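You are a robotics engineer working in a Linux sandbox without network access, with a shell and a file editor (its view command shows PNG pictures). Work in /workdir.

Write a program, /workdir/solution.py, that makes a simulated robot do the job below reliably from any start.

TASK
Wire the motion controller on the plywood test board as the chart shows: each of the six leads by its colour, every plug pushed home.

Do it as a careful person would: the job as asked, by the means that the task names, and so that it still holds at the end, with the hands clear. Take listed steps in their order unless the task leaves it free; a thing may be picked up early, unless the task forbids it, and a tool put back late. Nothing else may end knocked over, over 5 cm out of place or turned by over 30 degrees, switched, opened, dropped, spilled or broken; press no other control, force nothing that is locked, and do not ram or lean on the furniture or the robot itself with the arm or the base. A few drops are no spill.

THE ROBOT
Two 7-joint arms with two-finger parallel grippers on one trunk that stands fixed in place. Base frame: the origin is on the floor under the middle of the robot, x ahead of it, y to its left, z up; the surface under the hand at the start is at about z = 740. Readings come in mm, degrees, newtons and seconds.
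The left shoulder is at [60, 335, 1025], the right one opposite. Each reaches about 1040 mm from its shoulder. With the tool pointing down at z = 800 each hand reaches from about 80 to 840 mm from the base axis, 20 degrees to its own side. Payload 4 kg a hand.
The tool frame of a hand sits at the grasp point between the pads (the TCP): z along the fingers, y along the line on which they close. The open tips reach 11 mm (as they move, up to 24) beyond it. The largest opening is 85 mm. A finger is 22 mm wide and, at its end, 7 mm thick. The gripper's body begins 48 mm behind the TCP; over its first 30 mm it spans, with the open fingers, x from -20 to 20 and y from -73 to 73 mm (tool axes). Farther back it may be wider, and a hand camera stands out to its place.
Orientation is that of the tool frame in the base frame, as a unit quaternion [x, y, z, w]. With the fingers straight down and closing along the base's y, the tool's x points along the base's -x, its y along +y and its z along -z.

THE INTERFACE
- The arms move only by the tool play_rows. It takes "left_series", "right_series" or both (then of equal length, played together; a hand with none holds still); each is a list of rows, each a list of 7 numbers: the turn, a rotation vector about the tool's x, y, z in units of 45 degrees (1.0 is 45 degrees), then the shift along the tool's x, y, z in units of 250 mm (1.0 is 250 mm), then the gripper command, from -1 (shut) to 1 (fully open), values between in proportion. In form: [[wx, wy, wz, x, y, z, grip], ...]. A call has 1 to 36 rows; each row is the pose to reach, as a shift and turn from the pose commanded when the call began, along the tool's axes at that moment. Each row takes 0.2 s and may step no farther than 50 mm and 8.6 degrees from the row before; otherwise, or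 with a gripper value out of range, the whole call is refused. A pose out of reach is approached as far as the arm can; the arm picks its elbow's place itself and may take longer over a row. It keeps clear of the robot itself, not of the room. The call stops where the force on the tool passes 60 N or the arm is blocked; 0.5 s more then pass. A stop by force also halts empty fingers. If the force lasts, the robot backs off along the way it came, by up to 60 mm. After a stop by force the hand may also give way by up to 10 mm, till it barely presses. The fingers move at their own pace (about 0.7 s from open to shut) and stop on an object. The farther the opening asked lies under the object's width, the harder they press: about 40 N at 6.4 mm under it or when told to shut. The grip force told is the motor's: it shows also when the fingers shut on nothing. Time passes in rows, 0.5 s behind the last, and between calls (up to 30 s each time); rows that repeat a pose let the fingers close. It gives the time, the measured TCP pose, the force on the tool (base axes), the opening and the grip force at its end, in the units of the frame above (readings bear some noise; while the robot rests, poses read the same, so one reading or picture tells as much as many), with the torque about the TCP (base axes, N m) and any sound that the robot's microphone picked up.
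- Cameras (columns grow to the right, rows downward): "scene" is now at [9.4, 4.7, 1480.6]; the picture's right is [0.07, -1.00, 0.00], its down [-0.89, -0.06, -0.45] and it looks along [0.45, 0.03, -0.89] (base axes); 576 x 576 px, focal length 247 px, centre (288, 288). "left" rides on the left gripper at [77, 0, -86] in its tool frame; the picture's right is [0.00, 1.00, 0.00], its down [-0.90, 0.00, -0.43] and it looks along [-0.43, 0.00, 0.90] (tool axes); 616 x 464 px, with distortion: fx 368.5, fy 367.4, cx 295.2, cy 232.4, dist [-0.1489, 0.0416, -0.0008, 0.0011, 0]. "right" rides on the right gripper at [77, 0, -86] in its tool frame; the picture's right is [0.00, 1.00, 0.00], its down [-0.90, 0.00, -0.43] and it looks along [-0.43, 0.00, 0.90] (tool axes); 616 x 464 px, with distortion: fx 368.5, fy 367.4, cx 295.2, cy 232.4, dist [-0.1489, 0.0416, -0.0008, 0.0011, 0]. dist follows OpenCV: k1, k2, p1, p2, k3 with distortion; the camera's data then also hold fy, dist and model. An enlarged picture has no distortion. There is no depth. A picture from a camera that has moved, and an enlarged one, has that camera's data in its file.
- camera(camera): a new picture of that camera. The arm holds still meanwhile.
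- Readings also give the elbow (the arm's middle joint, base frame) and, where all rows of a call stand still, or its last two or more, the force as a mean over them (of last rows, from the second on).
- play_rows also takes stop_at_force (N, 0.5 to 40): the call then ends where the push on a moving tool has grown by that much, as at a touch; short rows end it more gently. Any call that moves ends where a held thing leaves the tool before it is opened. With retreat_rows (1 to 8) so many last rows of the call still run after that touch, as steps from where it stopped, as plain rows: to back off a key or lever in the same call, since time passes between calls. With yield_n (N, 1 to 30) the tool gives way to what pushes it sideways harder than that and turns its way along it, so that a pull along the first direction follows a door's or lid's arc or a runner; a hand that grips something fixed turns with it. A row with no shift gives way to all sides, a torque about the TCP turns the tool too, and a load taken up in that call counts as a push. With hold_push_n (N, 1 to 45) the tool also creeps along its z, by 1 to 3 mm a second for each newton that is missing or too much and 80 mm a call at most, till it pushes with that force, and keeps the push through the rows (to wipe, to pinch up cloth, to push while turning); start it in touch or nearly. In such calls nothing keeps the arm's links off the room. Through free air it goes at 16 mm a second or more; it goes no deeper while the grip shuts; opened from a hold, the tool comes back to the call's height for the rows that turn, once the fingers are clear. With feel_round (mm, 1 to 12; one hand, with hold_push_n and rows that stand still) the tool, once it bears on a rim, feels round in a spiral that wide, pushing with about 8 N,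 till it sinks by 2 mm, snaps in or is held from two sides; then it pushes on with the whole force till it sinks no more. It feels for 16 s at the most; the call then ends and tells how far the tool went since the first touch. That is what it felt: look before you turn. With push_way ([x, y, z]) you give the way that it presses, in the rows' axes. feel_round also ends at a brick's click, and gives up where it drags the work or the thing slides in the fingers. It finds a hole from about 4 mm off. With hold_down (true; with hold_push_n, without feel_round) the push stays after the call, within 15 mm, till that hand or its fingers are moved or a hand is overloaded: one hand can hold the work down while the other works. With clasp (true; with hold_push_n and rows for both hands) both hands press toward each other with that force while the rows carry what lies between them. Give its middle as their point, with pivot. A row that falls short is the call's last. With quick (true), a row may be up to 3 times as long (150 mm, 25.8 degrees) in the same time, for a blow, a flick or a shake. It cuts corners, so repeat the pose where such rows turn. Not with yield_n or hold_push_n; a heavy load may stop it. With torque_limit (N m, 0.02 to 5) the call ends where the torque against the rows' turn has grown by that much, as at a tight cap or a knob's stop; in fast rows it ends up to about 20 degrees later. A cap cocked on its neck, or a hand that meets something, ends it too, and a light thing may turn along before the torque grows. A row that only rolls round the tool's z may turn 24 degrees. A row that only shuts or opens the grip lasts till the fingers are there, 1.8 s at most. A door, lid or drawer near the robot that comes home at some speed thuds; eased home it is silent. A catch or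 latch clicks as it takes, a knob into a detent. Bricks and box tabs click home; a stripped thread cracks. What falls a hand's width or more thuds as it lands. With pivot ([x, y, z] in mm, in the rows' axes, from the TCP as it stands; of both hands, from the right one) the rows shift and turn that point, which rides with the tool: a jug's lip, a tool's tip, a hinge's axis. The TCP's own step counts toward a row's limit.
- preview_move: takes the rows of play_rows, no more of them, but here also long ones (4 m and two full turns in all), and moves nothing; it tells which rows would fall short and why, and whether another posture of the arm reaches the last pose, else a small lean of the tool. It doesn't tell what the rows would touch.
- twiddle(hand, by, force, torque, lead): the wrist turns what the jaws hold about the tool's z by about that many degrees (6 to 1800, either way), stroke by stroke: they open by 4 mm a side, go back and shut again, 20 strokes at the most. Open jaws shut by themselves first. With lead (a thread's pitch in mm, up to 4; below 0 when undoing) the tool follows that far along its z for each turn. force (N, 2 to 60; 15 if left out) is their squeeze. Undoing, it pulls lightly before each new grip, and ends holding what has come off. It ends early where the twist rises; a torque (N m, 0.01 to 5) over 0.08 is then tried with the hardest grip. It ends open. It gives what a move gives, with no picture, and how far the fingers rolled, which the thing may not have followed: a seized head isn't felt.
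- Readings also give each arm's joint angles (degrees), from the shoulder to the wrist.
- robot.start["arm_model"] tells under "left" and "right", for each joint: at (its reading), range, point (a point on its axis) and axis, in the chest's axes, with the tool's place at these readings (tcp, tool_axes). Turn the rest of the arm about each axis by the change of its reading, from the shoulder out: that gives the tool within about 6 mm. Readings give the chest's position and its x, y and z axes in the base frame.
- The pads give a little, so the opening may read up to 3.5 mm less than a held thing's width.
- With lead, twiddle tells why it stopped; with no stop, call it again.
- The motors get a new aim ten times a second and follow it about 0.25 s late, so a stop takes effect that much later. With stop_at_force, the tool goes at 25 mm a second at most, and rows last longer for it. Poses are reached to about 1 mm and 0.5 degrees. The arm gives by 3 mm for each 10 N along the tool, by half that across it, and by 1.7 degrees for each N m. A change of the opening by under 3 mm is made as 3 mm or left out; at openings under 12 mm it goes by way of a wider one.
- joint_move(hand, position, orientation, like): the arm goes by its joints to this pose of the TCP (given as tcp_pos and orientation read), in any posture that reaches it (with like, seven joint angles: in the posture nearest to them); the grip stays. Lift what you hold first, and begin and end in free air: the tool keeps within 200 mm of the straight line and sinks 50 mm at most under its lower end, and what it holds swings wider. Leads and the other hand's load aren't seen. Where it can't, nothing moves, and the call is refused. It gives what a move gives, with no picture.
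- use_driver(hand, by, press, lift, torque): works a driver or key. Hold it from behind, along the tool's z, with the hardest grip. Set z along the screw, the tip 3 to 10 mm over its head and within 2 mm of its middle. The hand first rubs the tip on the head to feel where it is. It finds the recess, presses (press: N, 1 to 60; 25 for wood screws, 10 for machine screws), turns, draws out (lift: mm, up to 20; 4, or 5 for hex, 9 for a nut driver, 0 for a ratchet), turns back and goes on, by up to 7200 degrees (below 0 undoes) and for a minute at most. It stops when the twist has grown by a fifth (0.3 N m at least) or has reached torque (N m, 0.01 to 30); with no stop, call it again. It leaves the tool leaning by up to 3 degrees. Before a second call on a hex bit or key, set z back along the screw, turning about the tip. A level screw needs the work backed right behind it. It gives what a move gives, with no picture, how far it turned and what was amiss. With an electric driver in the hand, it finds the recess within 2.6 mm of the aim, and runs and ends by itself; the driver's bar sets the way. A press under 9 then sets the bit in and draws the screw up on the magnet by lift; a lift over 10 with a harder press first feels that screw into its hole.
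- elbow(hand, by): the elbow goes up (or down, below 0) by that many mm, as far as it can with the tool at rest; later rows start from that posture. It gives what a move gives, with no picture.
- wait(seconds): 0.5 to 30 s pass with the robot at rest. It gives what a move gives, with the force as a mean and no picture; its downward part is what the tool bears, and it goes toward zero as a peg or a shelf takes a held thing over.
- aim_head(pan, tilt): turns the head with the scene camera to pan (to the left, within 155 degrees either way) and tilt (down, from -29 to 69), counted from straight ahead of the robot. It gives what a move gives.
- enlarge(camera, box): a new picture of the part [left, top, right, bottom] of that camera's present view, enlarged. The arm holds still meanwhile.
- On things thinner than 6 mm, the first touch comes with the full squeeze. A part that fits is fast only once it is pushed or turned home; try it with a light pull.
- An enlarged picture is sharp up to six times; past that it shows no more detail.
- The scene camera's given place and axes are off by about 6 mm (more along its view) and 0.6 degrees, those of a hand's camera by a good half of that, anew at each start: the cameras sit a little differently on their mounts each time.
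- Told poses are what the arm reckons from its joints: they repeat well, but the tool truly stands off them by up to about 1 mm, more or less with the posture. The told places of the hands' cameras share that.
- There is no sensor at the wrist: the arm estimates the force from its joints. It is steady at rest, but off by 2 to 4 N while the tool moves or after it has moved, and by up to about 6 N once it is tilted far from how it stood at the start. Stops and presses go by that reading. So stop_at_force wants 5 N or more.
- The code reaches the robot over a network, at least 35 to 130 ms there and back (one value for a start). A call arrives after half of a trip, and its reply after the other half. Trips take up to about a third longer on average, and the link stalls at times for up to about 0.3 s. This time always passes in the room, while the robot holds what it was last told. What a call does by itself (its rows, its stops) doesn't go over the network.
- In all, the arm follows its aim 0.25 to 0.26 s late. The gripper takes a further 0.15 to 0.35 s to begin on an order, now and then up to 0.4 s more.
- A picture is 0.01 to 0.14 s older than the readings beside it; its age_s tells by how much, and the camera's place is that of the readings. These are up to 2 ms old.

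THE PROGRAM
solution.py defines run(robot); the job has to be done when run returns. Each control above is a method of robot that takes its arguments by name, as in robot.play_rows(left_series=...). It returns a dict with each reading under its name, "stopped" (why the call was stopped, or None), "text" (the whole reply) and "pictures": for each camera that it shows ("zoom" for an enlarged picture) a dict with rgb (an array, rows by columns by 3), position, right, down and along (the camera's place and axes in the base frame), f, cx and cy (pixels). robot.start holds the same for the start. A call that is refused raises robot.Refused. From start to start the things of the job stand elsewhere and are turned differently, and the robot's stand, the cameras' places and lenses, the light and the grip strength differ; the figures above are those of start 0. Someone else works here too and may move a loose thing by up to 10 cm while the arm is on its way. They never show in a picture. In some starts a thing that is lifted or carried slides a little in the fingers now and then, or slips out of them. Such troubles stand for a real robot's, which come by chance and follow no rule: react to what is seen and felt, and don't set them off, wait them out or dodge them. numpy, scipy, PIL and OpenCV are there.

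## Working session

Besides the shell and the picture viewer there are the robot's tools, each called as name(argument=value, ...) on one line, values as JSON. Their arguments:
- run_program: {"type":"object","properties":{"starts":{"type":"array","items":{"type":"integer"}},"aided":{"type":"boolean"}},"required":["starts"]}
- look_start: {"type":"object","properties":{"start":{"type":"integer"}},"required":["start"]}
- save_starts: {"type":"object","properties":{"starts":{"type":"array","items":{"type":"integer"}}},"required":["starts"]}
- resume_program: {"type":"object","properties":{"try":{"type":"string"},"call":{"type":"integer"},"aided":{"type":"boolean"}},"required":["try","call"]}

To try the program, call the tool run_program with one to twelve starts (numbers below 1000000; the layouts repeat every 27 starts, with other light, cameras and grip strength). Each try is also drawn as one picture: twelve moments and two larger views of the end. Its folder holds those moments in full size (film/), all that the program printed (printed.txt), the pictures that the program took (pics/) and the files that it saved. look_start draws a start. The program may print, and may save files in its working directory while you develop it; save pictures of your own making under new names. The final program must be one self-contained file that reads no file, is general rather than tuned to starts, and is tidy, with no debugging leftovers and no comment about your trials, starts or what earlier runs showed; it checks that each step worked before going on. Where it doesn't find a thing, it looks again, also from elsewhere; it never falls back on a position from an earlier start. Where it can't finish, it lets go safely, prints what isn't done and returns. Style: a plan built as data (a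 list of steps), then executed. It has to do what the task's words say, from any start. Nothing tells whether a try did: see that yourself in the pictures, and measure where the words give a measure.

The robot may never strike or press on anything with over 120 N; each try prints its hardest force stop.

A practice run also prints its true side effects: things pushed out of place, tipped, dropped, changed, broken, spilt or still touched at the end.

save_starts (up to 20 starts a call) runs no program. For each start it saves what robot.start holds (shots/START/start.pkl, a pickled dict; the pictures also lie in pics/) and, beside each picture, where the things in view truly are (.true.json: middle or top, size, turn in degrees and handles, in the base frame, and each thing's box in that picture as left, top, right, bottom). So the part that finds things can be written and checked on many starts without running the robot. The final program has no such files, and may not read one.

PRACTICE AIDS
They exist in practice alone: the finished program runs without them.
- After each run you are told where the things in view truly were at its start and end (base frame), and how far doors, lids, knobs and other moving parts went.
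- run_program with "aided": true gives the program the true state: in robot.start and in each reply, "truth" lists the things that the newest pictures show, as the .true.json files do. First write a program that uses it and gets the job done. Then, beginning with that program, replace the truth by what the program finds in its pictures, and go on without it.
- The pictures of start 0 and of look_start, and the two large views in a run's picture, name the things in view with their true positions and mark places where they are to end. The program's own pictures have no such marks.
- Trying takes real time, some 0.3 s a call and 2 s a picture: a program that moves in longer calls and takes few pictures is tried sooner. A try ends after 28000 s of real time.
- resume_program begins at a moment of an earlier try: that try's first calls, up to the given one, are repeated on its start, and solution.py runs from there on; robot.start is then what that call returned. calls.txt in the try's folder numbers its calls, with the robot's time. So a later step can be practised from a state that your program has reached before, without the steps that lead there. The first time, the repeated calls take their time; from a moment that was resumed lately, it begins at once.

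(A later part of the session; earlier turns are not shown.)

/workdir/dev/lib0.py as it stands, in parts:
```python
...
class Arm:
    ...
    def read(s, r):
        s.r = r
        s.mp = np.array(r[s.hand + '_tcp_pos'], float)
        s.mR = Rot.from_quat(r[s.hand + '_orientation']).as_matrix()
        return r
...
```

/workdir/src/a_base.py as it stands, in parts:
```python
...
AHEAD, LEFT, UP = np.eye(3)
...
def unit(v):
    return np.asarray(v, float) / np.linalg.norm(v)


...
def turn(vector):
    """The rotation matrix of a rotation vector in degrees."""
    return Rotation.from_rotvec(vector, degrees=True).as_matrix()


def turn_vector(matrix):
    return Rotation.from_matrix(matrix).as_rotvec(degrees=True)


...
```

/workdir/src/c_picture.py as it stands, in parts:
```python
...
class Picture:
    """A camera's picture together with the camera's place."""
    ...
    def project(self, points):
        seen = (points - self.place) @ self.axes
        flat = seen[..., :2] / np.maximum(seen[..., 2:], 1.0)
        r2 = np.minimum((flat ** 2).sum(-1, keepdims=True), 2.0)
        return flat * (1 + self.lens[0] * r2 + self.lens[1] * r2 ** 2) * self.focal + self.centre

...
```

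View /workdir/out/a.png

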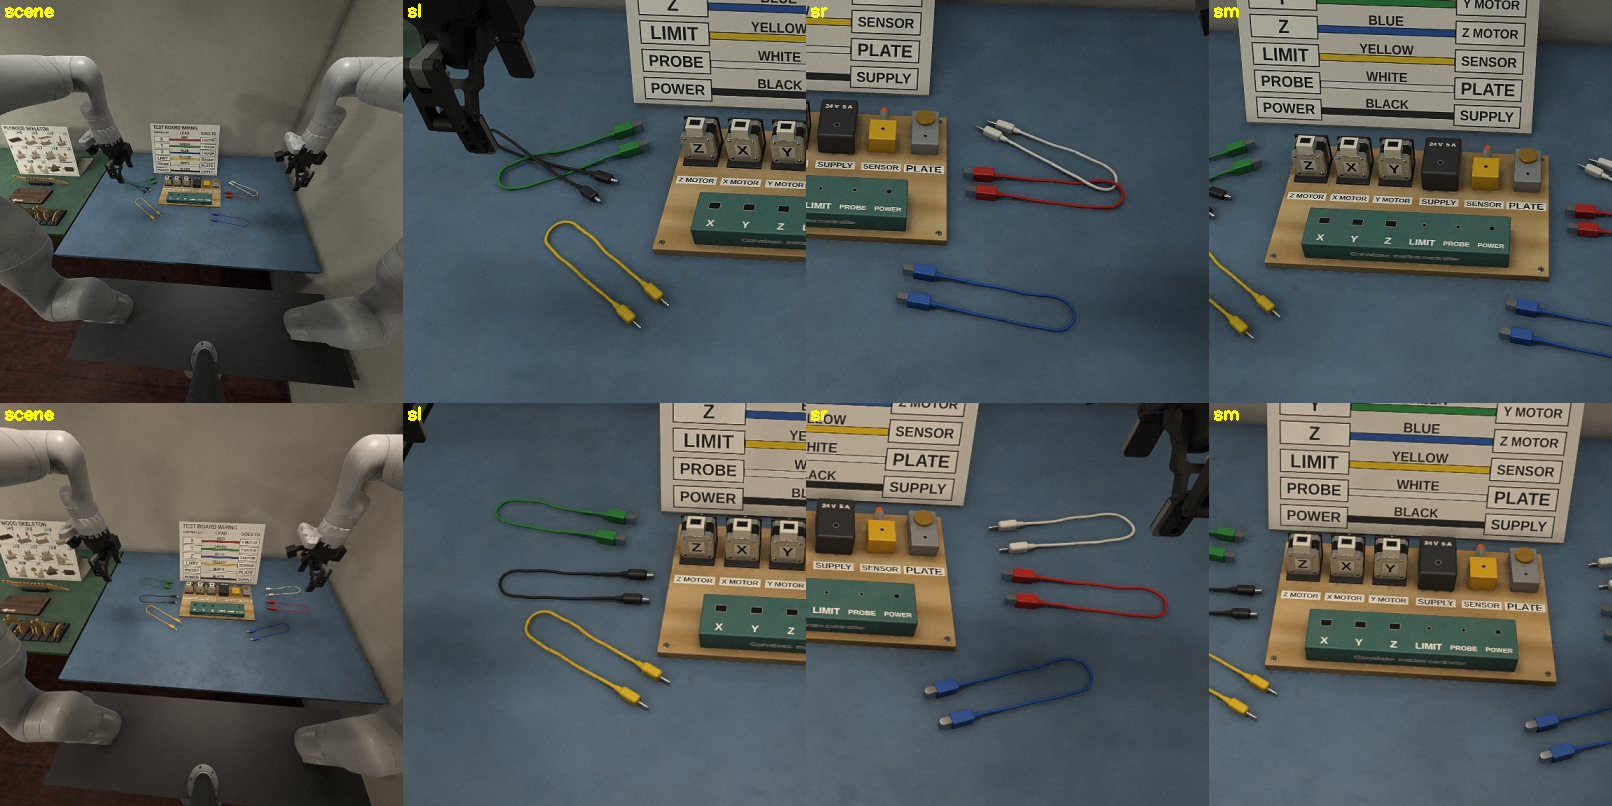

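View /workdir/out/b.png

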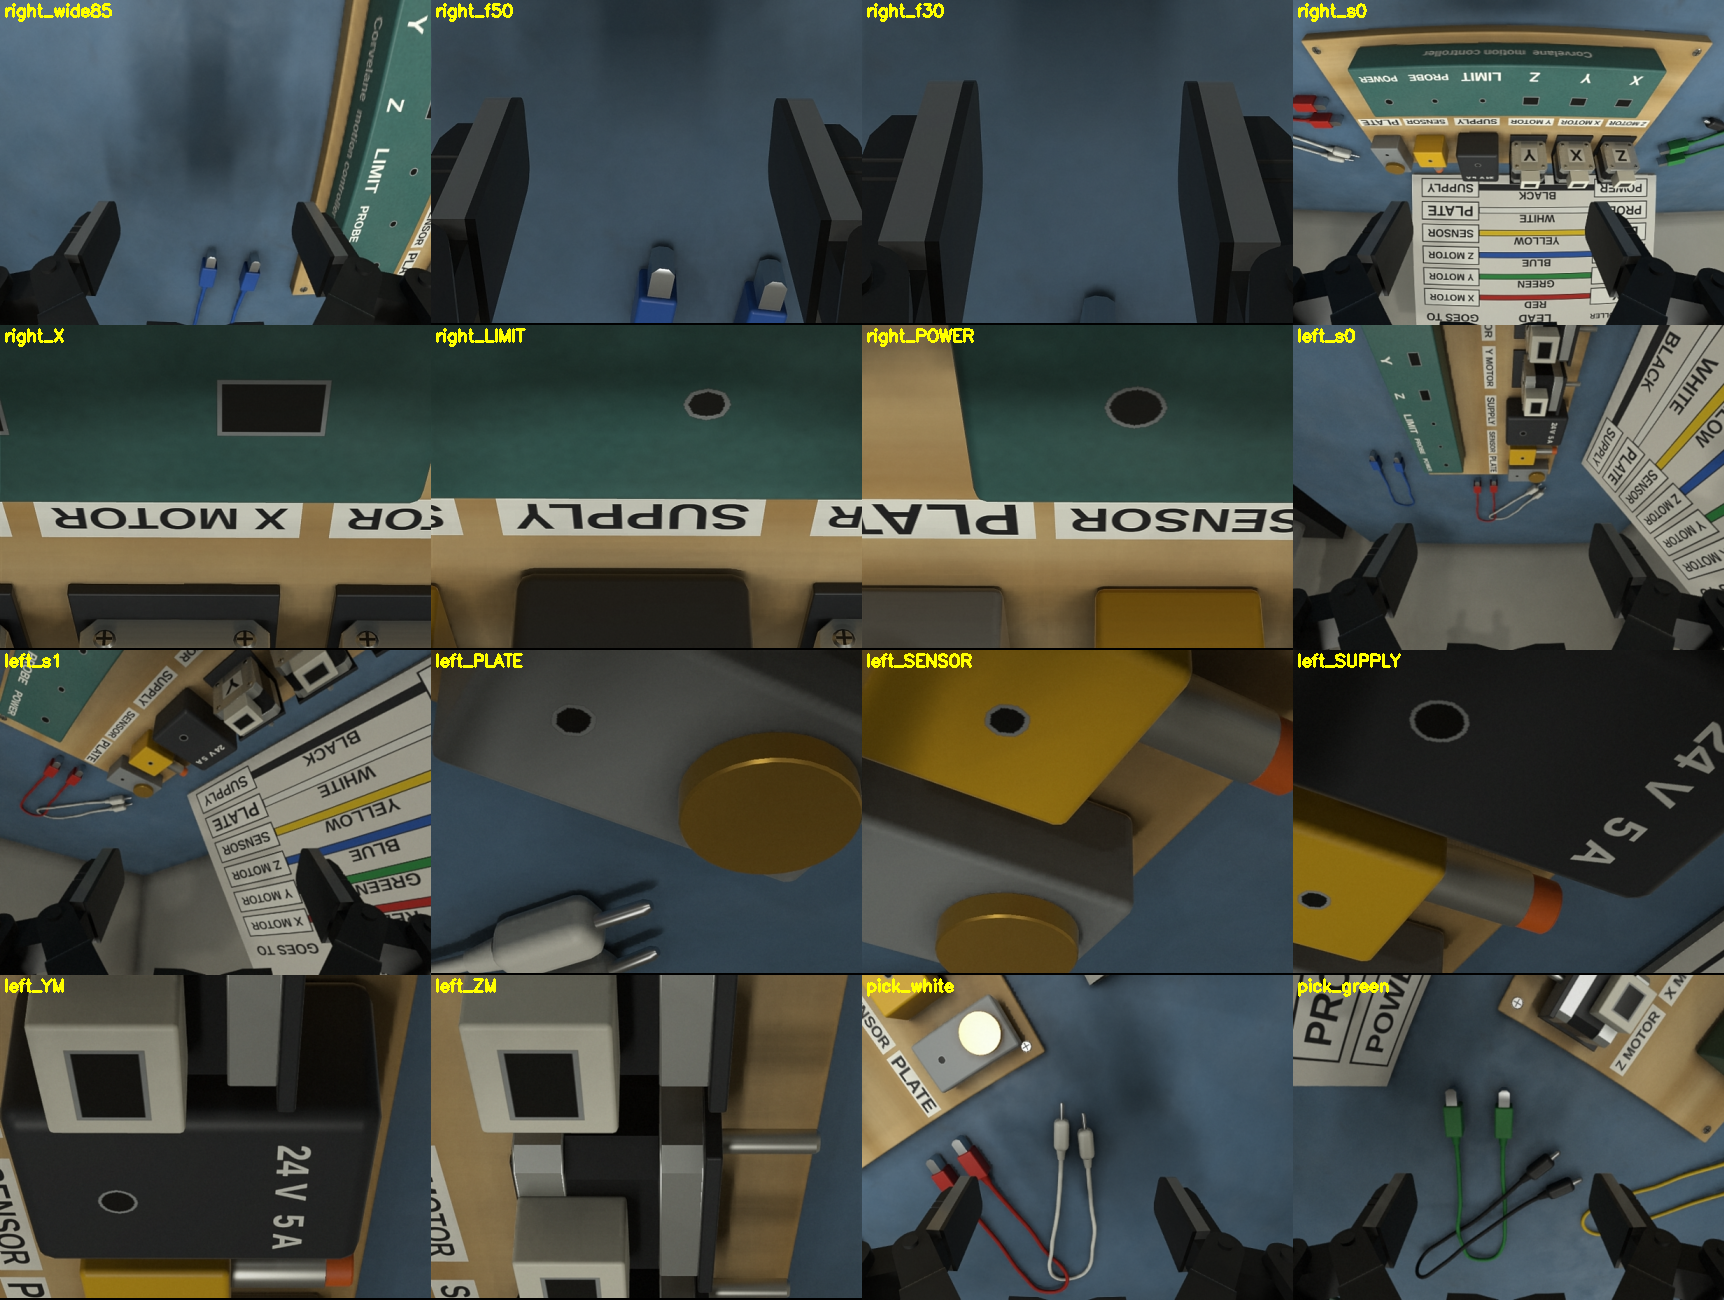

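```bash
cd /workdir; cat > dev/common.py <<'EOF'
import pickle,glob,json,sys,time,os
for f in sorted(glob.glob('/workdir/src/[a-f]_*.py')): exec(compile(open(f).read(),f,'exec'))
np.set_printoptions(precision=2, suppress=True, linewidth=200)
def load(f):
    d=pickle.load(open(f,'rb')); p=Picture.__new__(Picture); p.__dict__.update(d); p.rgb=p.rgb.astype('f4'); return p
def truths(s): return json.load(open(f'/workdir/shots/{s%27}/pics/000_scene.true.json'))['things']
def sheet(ims,n,out,sc=1):
    ims=[cv2.resize(np.clip(i,0,255).astype('u1'),None,fx=sc,fy=sc,interpolation=cv2.INTER_AREA) for i in ims]
    ims=[i if i.ndim==3 else np.dstack([i]*3) for i in ims]
    H=max(i.shape[0] for i in ims);W=max(i.shape[1] for i in ims)
    ims=[cv2.copyMakeBorder(i,0,H-i.shape[0],0,W-i.shape[1],0) for i in ims]
    while len(ims)%n: ims.append(np.zeros_like(ims[0]))
    cv2.imwrite(out,np.vstack([np.hstack(ims[i:i+n]) for i in range(0,len(ims),n)])[...,::-1])
EOF
python3 - <<'EOF'
exec(open('/workdir/dev/common.py').read())
for s in range(27):
    P=[(t['name'][:-5],np.array(t['centre'])) for t in truths(s) if 'plug' in t['name']]
    print(s,[(a[0],b[0],round(np.linalg.norm(a[1]-b[1]))) for i,a in enumerate(P) for b in P[i+1:] if np.linalg.norm(a[1]-b[1])<36],[(a[0],a[1][2]) for a in P if a[1][2]>748],[(t['name'],t['centre'][2]) for t in truths(s) if 'lead' in t['name'] and t['centre'][2]>743],end=' | ')
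print()
ims=[]
for s in (3,12,19,22):
    for c in ('white','red','blue','green','black','yellow'):
        p=load(f'runs/011_start{s}/pick_{c}.pkl'); L=np.log(cv2.GaussianBlur(p.rgb,(0,0),1)+3); tab=np.median(L[150:300].reshape(-1,3),0); r=L-tab
        ch=np.dstack([r[...,0]-r[...,1],r[...,2]-r[...,1],r.mean(2)])
        u,v=p.project(p.tool[0]*[1,1,0]+[0,0,750]).astype(int)
        print(s,c,np.exp(tab).round(),np.median(ch[v+5:v+18,u-10:u+10].reshape(-1,3),0))
        if s in(3,) : ims+= [p.rgb,np.dstack([128+ch[...,0]*200,128+0*ch[...,0],128+ch[...,1]*200])]
sheet(ims,4,'out/a.png',0.7)
EOF
```

```text
0 [] [] [] | 1 [] [] [] | 2 [] [] [] | 3 [] [] [] | 4 [('red', 'red', 35)] [] [('red lead', 745.0), ('black lead', 744.0)] | 5 [('red', 'red', 30)] [] [('red lead', 744.0)] | 6 [] [] [] | 7 [] [] [('green lead', 744.0)] | 8 [] [] [] | 9 [('green', 'green', 19)] [] [('red lead', 748.0), ('green lead', 744.0), ('black lead', 744.0)] | 10 [] [] [] | 11 [] [] [] | 12 [] [] [] | 13 [] [] [('yellow lead', 745.0)] | 14 [] [] [] | 15 [] [] [] | 16 [('red', 'white', 33)] [] [] | 17 [] [] [] | 18 [] [] [] | 19 [] [] [] | 20 [('green', 'green', 30)] [] [('green lead', 745.0), ('blue lead', 745.0)] | 21 [] [] [] | 22 [('red', 'red', 31), ('white', 'white', 23)] [] [('red lead', 744.0), ('green lead', 745.0), ('white lead', 744.0), ('black lead', 754.0)] | 23 [] [] [] | 24 [] [] [('black lead', 744.0)] | 25 [('green', 'green', 32)] [] [('green lead', 744.0), ('black lead', 744.0)] | 26 [] [] [] | 
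3 white [69. 78. 86.] [ 0.2  -0.24  0.37]
3 red [75. 86. 96.] [ 1.42 -0.36 -0.7 ]
3 blue [76. 90. 96.] [-0.27  0.44 -0.72]
3 green [68. 86. 95.] [-0.44 -0.69 -0.26]
3 black [63. 78. 84.] [ 0.04  0.01 -0.56]
3 yellow [76. 95. 87.] [ 0.41 -1.17 -0.25]
12 white [ 63.  83. 105.] [ 0.26 -0.24  0.23]
12 red [ 68.  87. 109.] [ 1.39 -0.28 -0.57]
12 blue [ 62.  83. 104.] [-0.28  0.41 -0.7 ]
12 green [68. 81. 91.] [-0.62 -0.76 -0.5 ]
12 black [68. 82. 97.] [ 0.01  0.   -0.27]
12 yellow [ 87. 104. 123.] [ 0.41 -1.33 -0.64]
19 white [69. 77. 87.] [ 0.17 -0.2   0.61]
19 red [69. 81. 95.] [ 1.45 -0.38 -0.83]
19 blue [68. 83. 97.] [-0.29  0.4  -0.54]
19 green [ 69.  86. 101.] [-0.44 -0.7  -0.42]
19 black [ 72.  91. 103.] [ 0.07  0.03 -0.32]
19 yellow [ 81. 101. 121.] [ 0.41 -1.26 -0.24]
22 white [66. 85. 97.] [ 0.25 -0.22  0.53]
22 red [ 76.  94. 110.] [ 1.38 -0.33 -0.59]
22 blue [ 72.  92. 104.] [-0.32  0.44 -0.57]
22 green [60. 76. 83.] [-0.4  -0.64 -0.19]
22 black [67. 83. 94.] [ 0.03 -0.02 -0.06]
22 yellow [66. 82. 87.] [ 0.4  -1.31 -0.27]
```

View /workdir/out/a.png

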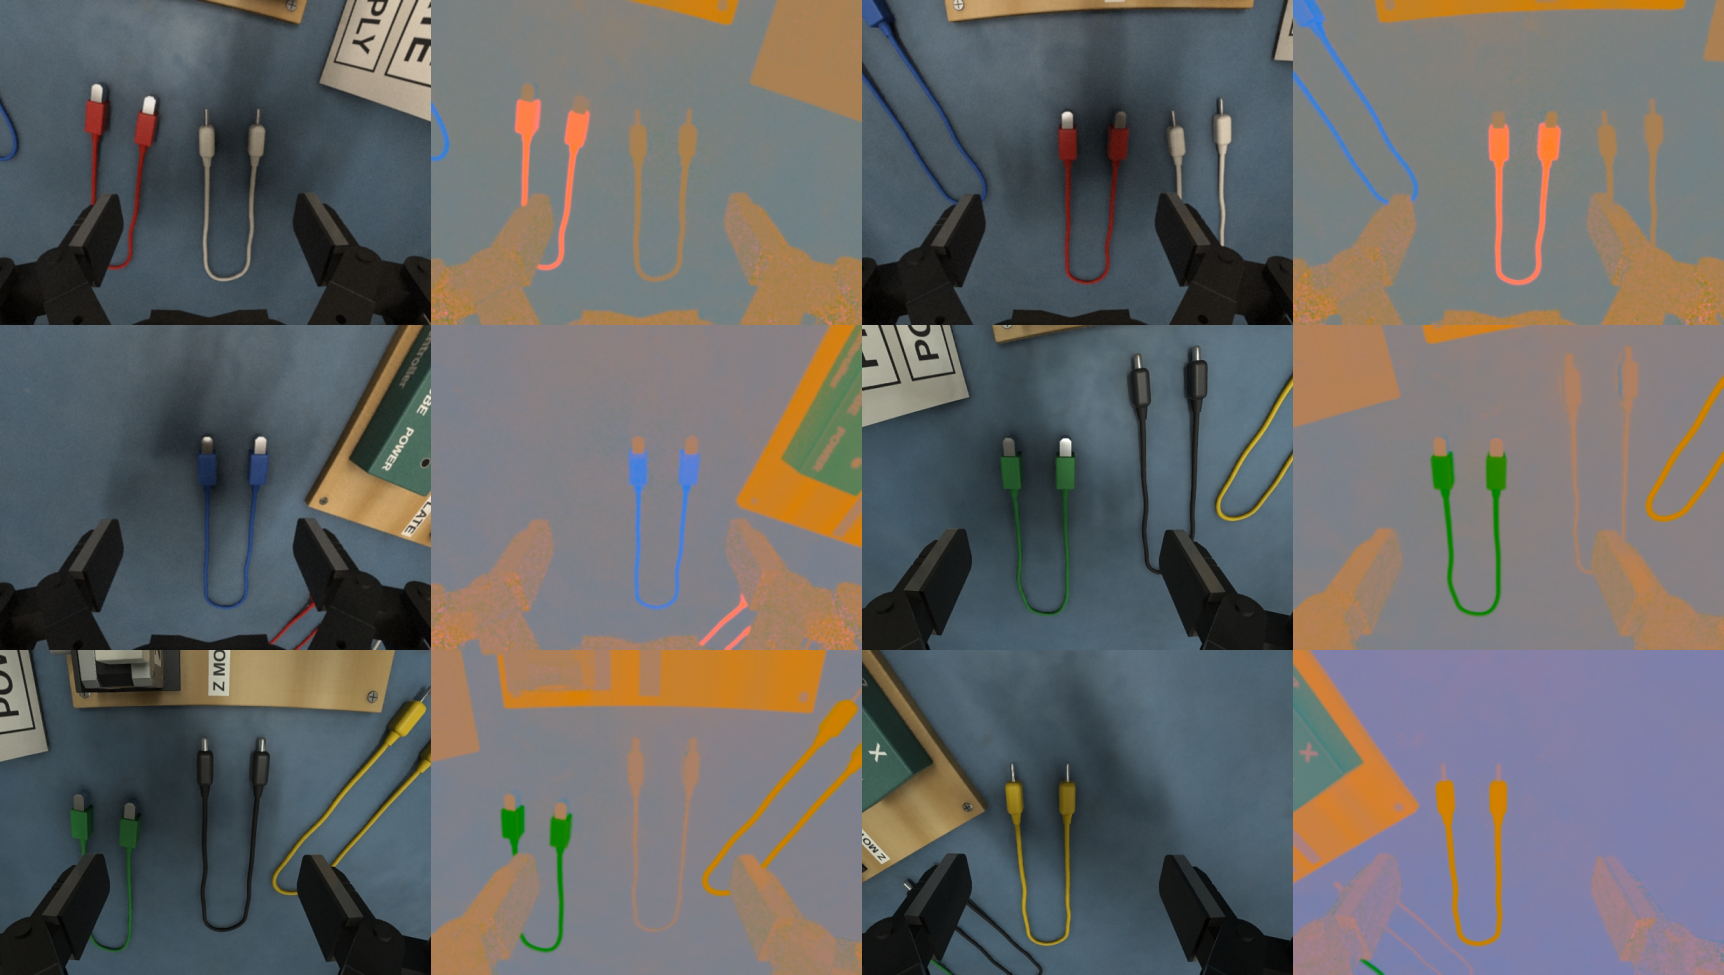

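```bash
cd /workdir; cat > src/c_picture.py <<'EOF'
# ---------------------------------------------------------------- pictures

# Tints are log(R/G) and log(B/G) less those of the table, which cancels shadows and colour casts.
TINTS = {'table': (0.0, 0.0), 'neutral': (0.21, -0.21), 'plywood': (0.33, -0.5), 'teal': (-0.18, -0.24),
         'red': (1.3, -0.35), 'green': (-0.42, -0.66), 'blue': (-0.28, 0.4), 'yellow': (0.41, -1.2)}


class Picture:
    """A camera's picture together with the camera's place."""

    def __init__(self, data, shift=np.zeros(3), table_colour=None):
        self.rgb = cv2.GaussianBlur(np.asarray(data['rgb'], np.float32), (0, 0), 0.8)
        self.size = self.rgb.shape[1::-1]
        self.place = np.array(data['position'], float) + shift
        self.axes = np.column_stack([data['right'], data['down'], data['along']]).astype(float)
        self.focal = np.array([data['f'], data.get('fy', data['f'])], float)
        self.centre = np.array([data['cx'], data['cy']], float)
        self.lens = np.array(data.get('dist', np.zeros(5)), float)
        self.table_colour = table_colour

    def scale(self, points):
        """Pixels per mm at the depth of the points."""
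        return self.focal[0] / np.maximum((points - self.place) @ self.axes[:, 2], 1.0)

    def project(self, points):
        seen = (points - self.place) @ self.axes
        flat = seen[..., :2] / np.maximum(seen[..., 2:], 1.0)
        r2 = np.minimum((flat ** 2).sum(-1, keepdims=True), 2.0)
        return flat * (1 + self.lens[0] * r2 + self.lens[1] * r2 ** 2) * self.focal + self.centre

    def shows(self, points, margin=3):
        pixels = self.project(points)
        return np.all((pixels > margin) & (pixels < np.array(self.size) - 1 - margin), axis=-1)

    def sample(self, image, points):
        """The values that an image of this view has at a two-dimensional array of points."""
        pixels = self.project(points).astype(np.float32)
        return cv2.remap(image, pixels, None, cv2.INTER_LINEAR, borderMode=cv2.BORDER_REPLICATE)

    def colour_at(self, points):
        """The typical log colour at the points, taken from the bluer half of them."""
        colours = np.log(self.sample(self.rgb, points)[self.shows(points)] + 3)
        blueness = colours[:, 2] - colours[:, 0]
        return np.median(colours[blueness >= np.percentile(blueness, 30)], axis=0)

    def darkness(self):
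        return -np.log(self.rgb.mean(2) + 5) / 0.6

    def likeness(self, colour):
        """For each pixel, from 0 to 1, how surely it has the named colour."""
        logs = np.log(cv2.GaussianBlur(self.rgb, (0, 0), 0.8) + 3) - self.table_colour
        tint = logs[..., [0, 2]] - logs[..., [1]]
        own = np.array(TINTS.get(colour, TINTS['neutral']))
        like = np.ones(tint.shape[:2])
        for other in map(np.array, TINTS.values()):
            if np.any(other != own):
                share = (tint - other) @ (own - other) / np.sum((own - other) ** 2)
                like = np.minimum(like, (share - 0.3) / 0.4)
        if colour in ('white', 'black'):
            table = self.likeness('table') + 1e-4
            bright = logs.mean(2) - cv2.blur(logs.mean(2) * table, (61, 61)) / cv2.blur(table, (61, 61))
            like = np.minimum(like, 0.5 + (bright + 0.15) / 0.3 * (1 if colour == 'white' else -1))
        return np.clip(like, 0, 1).astype(np.float32)


# A shape is known by its outline in a view: points on it, their outward directions and their tangents.
Outline = namedtuple('Outline', 'points outward along')
Pose = namedtuple('Pose', 'place axes')


def joined(outlines):
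    return Outline(*map(np.vstack, zip(*outlines)))


def straight_edge(start, end, outward, spacing=1.5):
    count = max(1, round(np.linalg.norm(end - start) / spacing))
    points = start + (end - start) * ((np.arange(count) + 0.5) / count)[:, None]
    return Outline(points, np.tile(unit(outward), (count, 1)), np.tile(unit(end - start), (count, 1)))


def grid(*spans):
    """All combinations of offsets, each given as (reach, step)."""
    steps = [np.arange(-round(reach / step), round(reach / step) + 1) * step for reach, step in spans]
    return np.stack(np.meshgrid(*steps, indexing='ij'), -1).reshape(-1, len(spans))


def contrast(picture, like, outline, shifts, inside=1.5, outside=1.5):
    """For each shift of an outline, how much more `like` there is just inside it than just outside."""
    scores = []
    for some in np.array_split(shifts, 1 + len(shifts) // 4000):
        points = outline.points + some[:, None]
        step = (picture.sample(like, points - inside * outline.outward)
                - picture.sample(like, points + outside * outline.outward))
        scores.append(np.clip(step, -1, 1).mean(1))
    return np.concatenate(scores)


def find_edges(picture, like, outline, reach):
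    """Where the picture's edge lies outward of each outline point, and how clear that edge is."""
    pixel = 1 / np.median(picture.scale(outline.points))
    step = pixel / 2
    gate = round(max(0.3, 1.5 * pixel) / step)
    offsets = np.arange(-round(reach / step) - gate - 2, round(reach / step) + gate + 3) * step
    points = outline.points[:, None] + offsets[:, None] * outline.outward[:, None]
    colours, likes = picture.sample(picture.rgb, points), picture.sample(like, points)
    slope = np.linalg.norm(np.gradient(colours, axis=1), axis=2)[:, gate:-gate]
    clear = np.clip(likes[:, :-2 * gate] - likes[:, 2 * gate:], 0, 1)
    rows, best = np.arange(len(slope)), 1 + (np.sqrt(slope) * clear)[:, 1:-1].argmax(1)
    for _ in range(2):
        best = np.clip(best - 1 + np.argmax([slope[rows, best + k] for k in (-1, 0, 1)], axis=0), 1, slope.shape[1] - 2)
    before, top, after = (slope[rows, best + k] for k in (-1, 0, 1))
    between = np.clip((after - before) / np.maximum(2 * (2 * top - before - after), 1e-6), -0.5, 0.5)
    return offsets[gate + best] + between * step, clear[rows, best] * picture.shows(outline.points), pixel


def fit_outline(views, outline_of, pose, leeway, reaches=(2.5, 1.5, 0.8, 0.5)):
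    """Move a pose till the shape's outline lies on the edges of the views.

    `leeway` is how far the pose may be off along and about its own axes.
    Returns the pose and the share of the outline that has found an edge.
    """
    first, stiffness = pose, np.diag(1 / np.r_[leeway[:3], np.radians(leeway[3:])] ** 2)
    for reach in reaches:
        rows, gaps, clear, noise = [], [], [], []
        for picture, like in views:
            outline = outline_of(picture, pose)
            offset, clarity, pixel = find_edges(picture, like, outline, reach)
            normal = np.cross(outline.points - picture.place, outline.along)
            normal /= np.linalg.norm(normal, axis=1, keepdims=True)
            rows.append(np.hstack([normal @ first.axes, np.cross(outline.points - pose.place, normal) @ first.axes]))
            gaps.append(offset * (normal * outline.outward).sum(1))
            clear.append(np.clip((clarity - 0.15) / 0.35, 0, 1))
            noise.append(np.full(len(offset), max(0.1, 0.7 * pixel)))
        rows, gaps, clear, noise = np.vstack(rows), *map(np.concatenate, (gaps, clear, noise))
        moved = np.r_[(pose.place - first.place) @ first.axes, np.radians(turn_vector(first.axes.T @ pose.axes))]
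        change = np.zeros(6)
        for tolerance in (reach, reach / 2, reach / 4, reach / 6, reach / 8):
            weight = clear / (1 + ((gaps - rows @ change) / np.maximum(noise, tolerance)) ** 2) ** 2 / (2 * noise) ** 2
            change = np.linalg.solve((rows.T * weight) @ rows + stiffness, (rows.T * weight) @ gaps - stiffness @ moved)
        pose = Pose(pose.place + first.axes @ change[:3], turn(first.axes @ np.degrees(change[3:])) @ pose.axes)
    return pose, float(np.mean((clear > 0.3) & (np.abs(gaps - rows @ change) < 2.5 * noise)))


EOF
cat > src/d_things.py <<'EOF'
# ---------------------------------------------------------------- the things and how they are found

# A plug's pose lies in the front face of its body: x across its width, y across its height, z along its nose.
PlugKind = namedtuple('PlugKind', 'width height rounding nose hole')
BLOCK = PlugKind(width=14.0, height=15.0, rounding=1.2, nose=13.0, hole=(8.6, 12.6))
JACK = PlugKind(width=12.0, height=13.0, rounding=3.5, nose=14.0, hole=(4.3,))
BARREL = PlugKind(width=12.0, height=13.0, rounding=3.5, nose=10.0, hole=(6.3,))
BODY_LENGTH, SLEEVE_LENGTH = 26.0, 9.0

# The board's pose lies in the middle of the controller's row of sockets.
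SOCKETS = {'X': (0, 105, 0), 'Y': (0, 63, 0), 'Z': (0, 21, 0),
           'LIMIT': (0, -21, 0), 'PROBE': (0, -63, 0), 'POWER': (0, -105, 0),
           'Z MOTOR': (110, 146, 30), 'X MOTOR': (110, 88, 30), 'Y MOTOR': (110, 30, 30),
           'SUPPLY': (104, -32, 6), 'SENSOR': (108, -92, -2), 'PLATE': (104, -148, -8)}
BOARD_HEIGHT = 42.0         # of the controller's top over the table
BOARD_AND_CHART = np.array([[-55, -185], [330, 185]])

# The chart, in the order in which the left hand always leans over sockets that are still empty.
Lead = namedtuple('Lead', 'colour kind controller device')
CHART = [Lead('white', JACK, 'PROBE', 'PLATE'),
         Lead('yellow', JACK, 'LIMIT', 'SENSOR'),
         Lead('black', BARREL, 'POWER', 'SUPPLY'),
         Lead('green', BLOCK, 'Y', 'Y MOTOR'),
         Lead('red', BLOCK, 'X', 'X MOTOR'),
         Lead('blue', BLOCK, 'Z', 'Z MOTOR')]

FINGER_TIP, FINGER_HALF_WIDTH, FINGER_THICKNESS = 24.5, 11.0, 7.0


def plug_outline(kind):
    """The outline of a plug's body and of the sleeve behind it."""
    half = np.array([kind.width, kind.height, BODY_LENGTH]) / 2 - kind.rounding
    core = grid(*[(1, 1)] * 3)
    core = core[np.all(core != 0, axis=1)] * half - [0, 0, BODY_LENGTH / 2]

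    def outline(picture, pose):
        corners = pose.place + core @ pose.axes.T
        middle, nose = corners.mean(0), pose.axes[:, 2]
        ring = cv2.convexHull(picture.project(corners).astype(np.float32), returnPoints=False)[:, 0]
        edges = []
        for start, end in zip(corners[ring], corners[np.roll(ring, -1)]):
            outward = unit(np.cross(start - picture.place, end - start))
            outward *= np.sign(outward @ (start - middle))
            edges.append(straight_edge(start + kind.rounding * outward, end + kind.rounding * outward, outward))
        body = joined(edges)
        side = unit(np.cross(middle - picture.place, nose))
        backward = np.cross(unit(middle - picture.place), side)
        bare = (np.abs((body.points - middle) @ side) > 4.8) | (body.outward @ backward < 0.3)
        end = pose.place - nose * (BODY_LENGTH + SLEEVE_LENGTH)
        sleeve = [straight_edge(end + s * 3.0, end + s * 3.5 + nose * 4.5, s) for s in (side, -side)]
        return joined([Outline(*(part[bare] for part in body)), *sleeve])
    return outline


def socket_outline(sockets):
    """The outline of the holes of sockets, each given as its place in the pose's axes and its size."""
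    parts = []
    for place, hole in sockets:
        if len(hole) == 2:
            for out, along in ((AHEAD, LEFT), (-AHEAD, LEFT), (LEFT, AHEAD), (-LEFT, AHEAD)):
                middle, half = place + out * np.r_[hole, 0] / 2, along * (np.r_[hole, 0] / 2 - 0.6)
                parts.append(straight_edge(middle - half, middle + half, out))
        else:
            out = turn(np.arange(0, 360, 15)[:, None] * UP) @ AHEAD
            parts.append(Outline(place + out * hole[0] / 2, out, np.cross(UP, out)))
    own = joined(parts)
    return lambda picture, pose: Outline(pose.place + own.points @ pose.axes.T, own.outward @ pose.axes.T,
                                         own.along @ pose.axes.T)


def finger_outline(opening):
    """The outline of the fingertips as their own hand's camera sees them."""
    x, tip, parts = FINGER_HALF_WIDTH, FINGER_TIP, []
    for s in (-1, 1):
        inner, outer = s * opening / 2, s * (opening / 2 + FINGER_THICKNESS)
        for start, end, out in (((x, inner + s, tip), (x, outer - s, tip), (0, 0, 1)),
                                ((-x, inner, tip - 4), (-x, inner, tip - 24), (0, -s, 0))):
            parts.append(straight_edge(np.array(start), np.array(end), out, 1.0))
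    own = joined(parts)
    return lambda picture, pose: Outline(pose.place + own.points @ pose.axes.T, own.outward @ pose.axes.T,
                                         own.along @ pose.axes.T)


def fit_fingers(picture, tool, opening):
    """The pose at which a hand's camera sees its own fingertips, and how well they fit."""
    like, outline = picture.likeness('neutral'), finger_outline(opening)
    shifts = grid((14, 1.5), (12, 1.5), (14, 1.5)) @ tool.axes.T
    best = shifts[contrast(picture, like, outline(picture, tool), shifts, 2.0, 2.0).argmax()]
    return fit_outline([(picture, like)], outline, Pose(tool.place + best, tool.axes), [20] * 3 + [0.01] * 3,
                       (3, 3, 1.5, 0.8, 0.5))


def spot_board(picture, table_z):
    """The board's rough pose from the teal controller with plywood around it, and how sure that is."""
    x, y = np.meshgrid(np.arange(300, 900, 2.0), np.arange(-400, 500, 2.0), indexing='ij')
    points = np.dstack([x, y, np.full_like(x, table_z + BOARD_HEIGHT)])
    teal, wood = np.zeros((2, 81, 181), np.float32)
    teal[16:47, 30:151] = 1
    wood[48:57, 15:166] = wood[11:47, 12:26] = wood[11:47, 155:169] = 1
    score = sum(cv2.filter2D(picture.sample(picture.likeness(colour), points), -1, mask / mask.sum())
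                for colour, mask in (('teal', teal), ('plywood', wood))) / 2
    return Pose(points.reshape(-1, 3)[score.argmax()], np.eye(3)), float(score.max())


def fit_board(pictures, board):
    """The board's pose from the holes of all its sockets, and how well they fit."""
    outline = socket_outline([(np.array(SOCKETS[name], float), lead.kind.hole)
                              for lead in CHART for name in (lead.controller, lead.device)])
    views = [(picture, picture.darkness()) for picture in pictures]
    for span, yaws in (((30, 2.0), (0,)), ((4, 1.0), np.arange(-3, 3.1, 0.75))):
        shifts, trials = grid(span, span, (6, 3)), []
        for yaw in yaws:
            axes = turn(UP * yaw) @ board.axes
            few = Outline(*(part[::3] for part in outline(None, Pose(board.place, axes))))
            score = sum(contrast(picture, like, few, shifts, 2.0, span[1]) for picture, like in views)
            trials.append((score.max(), Pose(board.place + shifts[score.argmax()], axes)))
        board = max(trials, key=lambda trial: trial[0])[1]
    return fit_outline(views, outline, board, [10, 10, 10, 0.01, 0.01, 3], (2.0, 1.5, 1.0, 1.0))


def fit_socket(pictures, socket, hole):
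    """A socket's pose from close pictures, near where it is expected, and how well it fits."""
    outline, trials = socket_outline([(np.zeros(3), hole)]), []
    shifts = grid((7, 0.5), (7, 0.5), (4, 1))
    for sign in (1, -1):                      # a hole is dark unless it mirrors a lamp
        views = [(picture, sign * picture.darkness()) for picture in pictures]
        score = sum(contrast(picture, cv2.GaussianBlur(like, (0, 0), 0.2 * picture.scale(socket.place)),
                             outline(picture, socket), shifts, 0.8, 0.35) for picture, like in views)
        trials.append((score.max() * (1 if sign > 0 else 0.6), views, shifts[score.argmax()]))
    _, views, shift = max(trials, key=lambda trial: trial[0])
    return fit_outline(views, outline, Pose(socket.place + shift, socket.axes), [5, 5, 3, 0.01, 0.01, 0.5],
                       (0.8, 0.5, 0.4))


def lying(centre, yaw):
    """The pose of a plug that lies with its body's centre at a place."""
    nose = turn(UP * yaw) @ AHEAD
    return Pose(centre + nose * BODY_LENGTH / 2, np.column_stack([np.cross(UP, nose), UP, nose]))


def spot_plugs(picture, lead, table_z, allowed):
    """The plugs of a lead that lie on the table where `allowed` holds, with their scores, best first."""
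    like, table = picture.likeness(lead.colour), picture.likeness('table')
    x, y = np.meshgrid(np.arange(150, 1100, 1.5), np.arange(-750, 850, 1.5), indexing='ij')
    points = np.dstack([x, y, np.full_like(x, table_z + lead.kind.height / 2)])
    flat = picture.sample(like, points) * picture.shows(points) * allowed(points)
    near = cv2.dilate(flat, np.ones((7, 7)))
    blob = cv2.GaussianBlur(flat, (0, 0), 3) - cv2.blur(flat, (31, 31))
    blob *= cv2.blur(picture.sample(table, points), (31, 31)) > 0.3
    outline, shifts, found = plug_outline(lead.kind), grid((7.5, 1.5), (7.5, 1.5), (0, 1)), []
    for _ in range(8):
        row, column = np.unravel_index(blob.argmax(), blob.shape)
        if blob[row, column] < 0.25:
            break
        cv2.circle(blob, (int(column), int(row)), 8, 0, -1)
        trials = []
        for yaw in range(0, 360, 12):
            pose = lying(points[row, column], yaw)
            score = contrast(picture, like, outline(picture, pose), shifts, 2.0, 2.0)
            place = pose.place + shifts[score.argmax()]
            probes = (place + np.outer([-42, -48, -54, 22, 28, 34], pose.axes[:, 2]) - points[0, 0])[:, :2] / 1.5
            cord = near[tuple(np.clip(np.round(probes), 0, np.array(near.shape) - 1).astype(int).T)]
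            trials.append((score.max() + 0.15 * (cord[:3].mean() - cord[3:].mean() - 1), Pose(place, pose.axes)))
        found.append(max(trials, key=lambda trial: trial[0]))
    kept = []
    for score, pose in sorted(found, key=lambda trial: -trial[0]):
        if score > 0.4 and all(np.linalg.norm(centre_of(pose) - centre_of(other)) > 12 for _, other in kept):
            kept.append((score, pose))
    return kept[:2]


def centre_of(plug):
    return plug.place - plug.axes[:, 2] * BODY_LENGTH / 2


def fit_plug(picture, lead, expected, spans, leeway):
    """A plug's pose near an expected one, and how well it fits.

    `spans` are the (reach, step) of the search across the view and along it.
    """
    like, outline = picture.likeness(lead.colour), plug_outline(lead.kind)
    along = unit(centre_of(expected) - picture.place)
    across = unit(np.cross(picture.axes[:, 1], along))
    frame = np.column_stack([across, np.cross(along, across), along])
    pose = expected
    for across_span, along_span in (spans, ((3, 0.75), (12, 3))):
        shifts = grid(across_span, across_span, along_span) @ frame.T
        gap = max(1.0, across_span[1])
        pose = Pose(pose.place + shifts[contrast(picture, like, outline(picture, pose), shifts, gap, gap).argmax()],
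                    pose.axes)
    return fit_outline([(picture, like)], outline, pose, leeway, (3, 3, 2, 1.2, 0.8, 0.5))


EOF
cat > dev/v1.py <<'EOF'
exec(open('/workdir/dev/common.py').read())
def draw(pic,outline,im=None,col=(255,0,255)):
    im=np.ascontiguousarray(np.clip(pic.rgb*1.4,0,255)) if im is None else im
    for u,v in pic.project(outline.points): cv2.circle(im,(int(round(u*16)),int(round(v*16))),16,col,-1,shift=4)
    return im
def ld(f):
    p=load(f); p.rgb=cv2.GaussianBlur(p.rgb,(0,0),0.8); return p
if __name__=='__main__':
  ims=[]
  for s in (3,12,19,22):
    for h in ('right','left'):
        for w in (30,50):
            p=ld(f'runs/011_start{s}/{h}_f{w}.pkl'); tool=Pose(*p.tool)
            p.table_colour=p.colour_at((tool.place+tool.axes[:,2]*20+grid((12,2),(6,2),(0,1))@tool.axes.T)[None])
            t=time.time(); pose,q=fit_fingers(p,tool,p.width)
            print(s,h,w,p.width,np.exp(p.table_colour),(tool.place-pose.place)@tool.axes,round(q,2),round(time.time()-t,2))
            if s in (3,22): ims.append(draw(p,finger_outline(p.width)(p,pose)))
  sheet(ims,4,'out/a.png',0.75)
EOF
python3 dev/v1.py
```

```text
3 right 30 30.4 [71.95 83.91 91.76] [-15.18  -0.02  21.98] 0.16 0.08
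3 right 50 50.4 [58.58 68.54 75.38] [-7.78 -0.91 19.77] 0.16 0.07
3 left 30 30.4 [67.45 83.74 92.63] [ 5.88 -5.06  7.5 ] 0.06 0.07
3 left 50 50.4 [71.12 87.99 97.25] [-5.84 -7.11  7.5 ] 0.16 0.07
12 right 30 30.0 [59.61 78.02 98.3 ] [11.66 -6.06 -9.  ] 0.32 0.07
12 right 50 50.2 [ 62.14  81.09 103.3 ] [ 1.62 -5.66  4.5 ] 0.26 0.07
12 left 30 30.4 [66.17 78.61 93.09] [-13.15  -1.58  21.16] 0.16 0.07
12 left 50 50.5 [69.86 82.89 97.81] [-17.09  -5.93   6.  ] 0.3 0.07
19 right 30 30.0 [61.15 74.26 85.95] [11.7   7.64 10.55] 0.04 0.07
19 right 50 50.0 [60.29 72.8  85.  ] [-6.64 -9.01  7.5 ] 0.28 0.07
19 left 30 30.4 [67.63 82.33 97.2 ] [-23.38  -2.25  13.5 ] 0.24 0.06
19 left 50 50.4 [62.83 77.   91.04] [-12.64  -8.88 -13.5 ] 0.4 0.06
22 right 30 30.0 [63.86 81.05 93.76] [-10.62  -1.76  19.42] 0.38 0.07
22 right 50 50.2 [63.38 80.3  93.16] [-13.73  -3.89  13.5 ] 0.38 0.07
22 left 30 30.4 [56.67 71.17 80.22] [-12.23  -2.14  16.93] 0.46 0.06
22 left 50 50.5 [46.48 58.99 66.81] [-17.39  -4.1   10.5 ] 0.46 0.06
```

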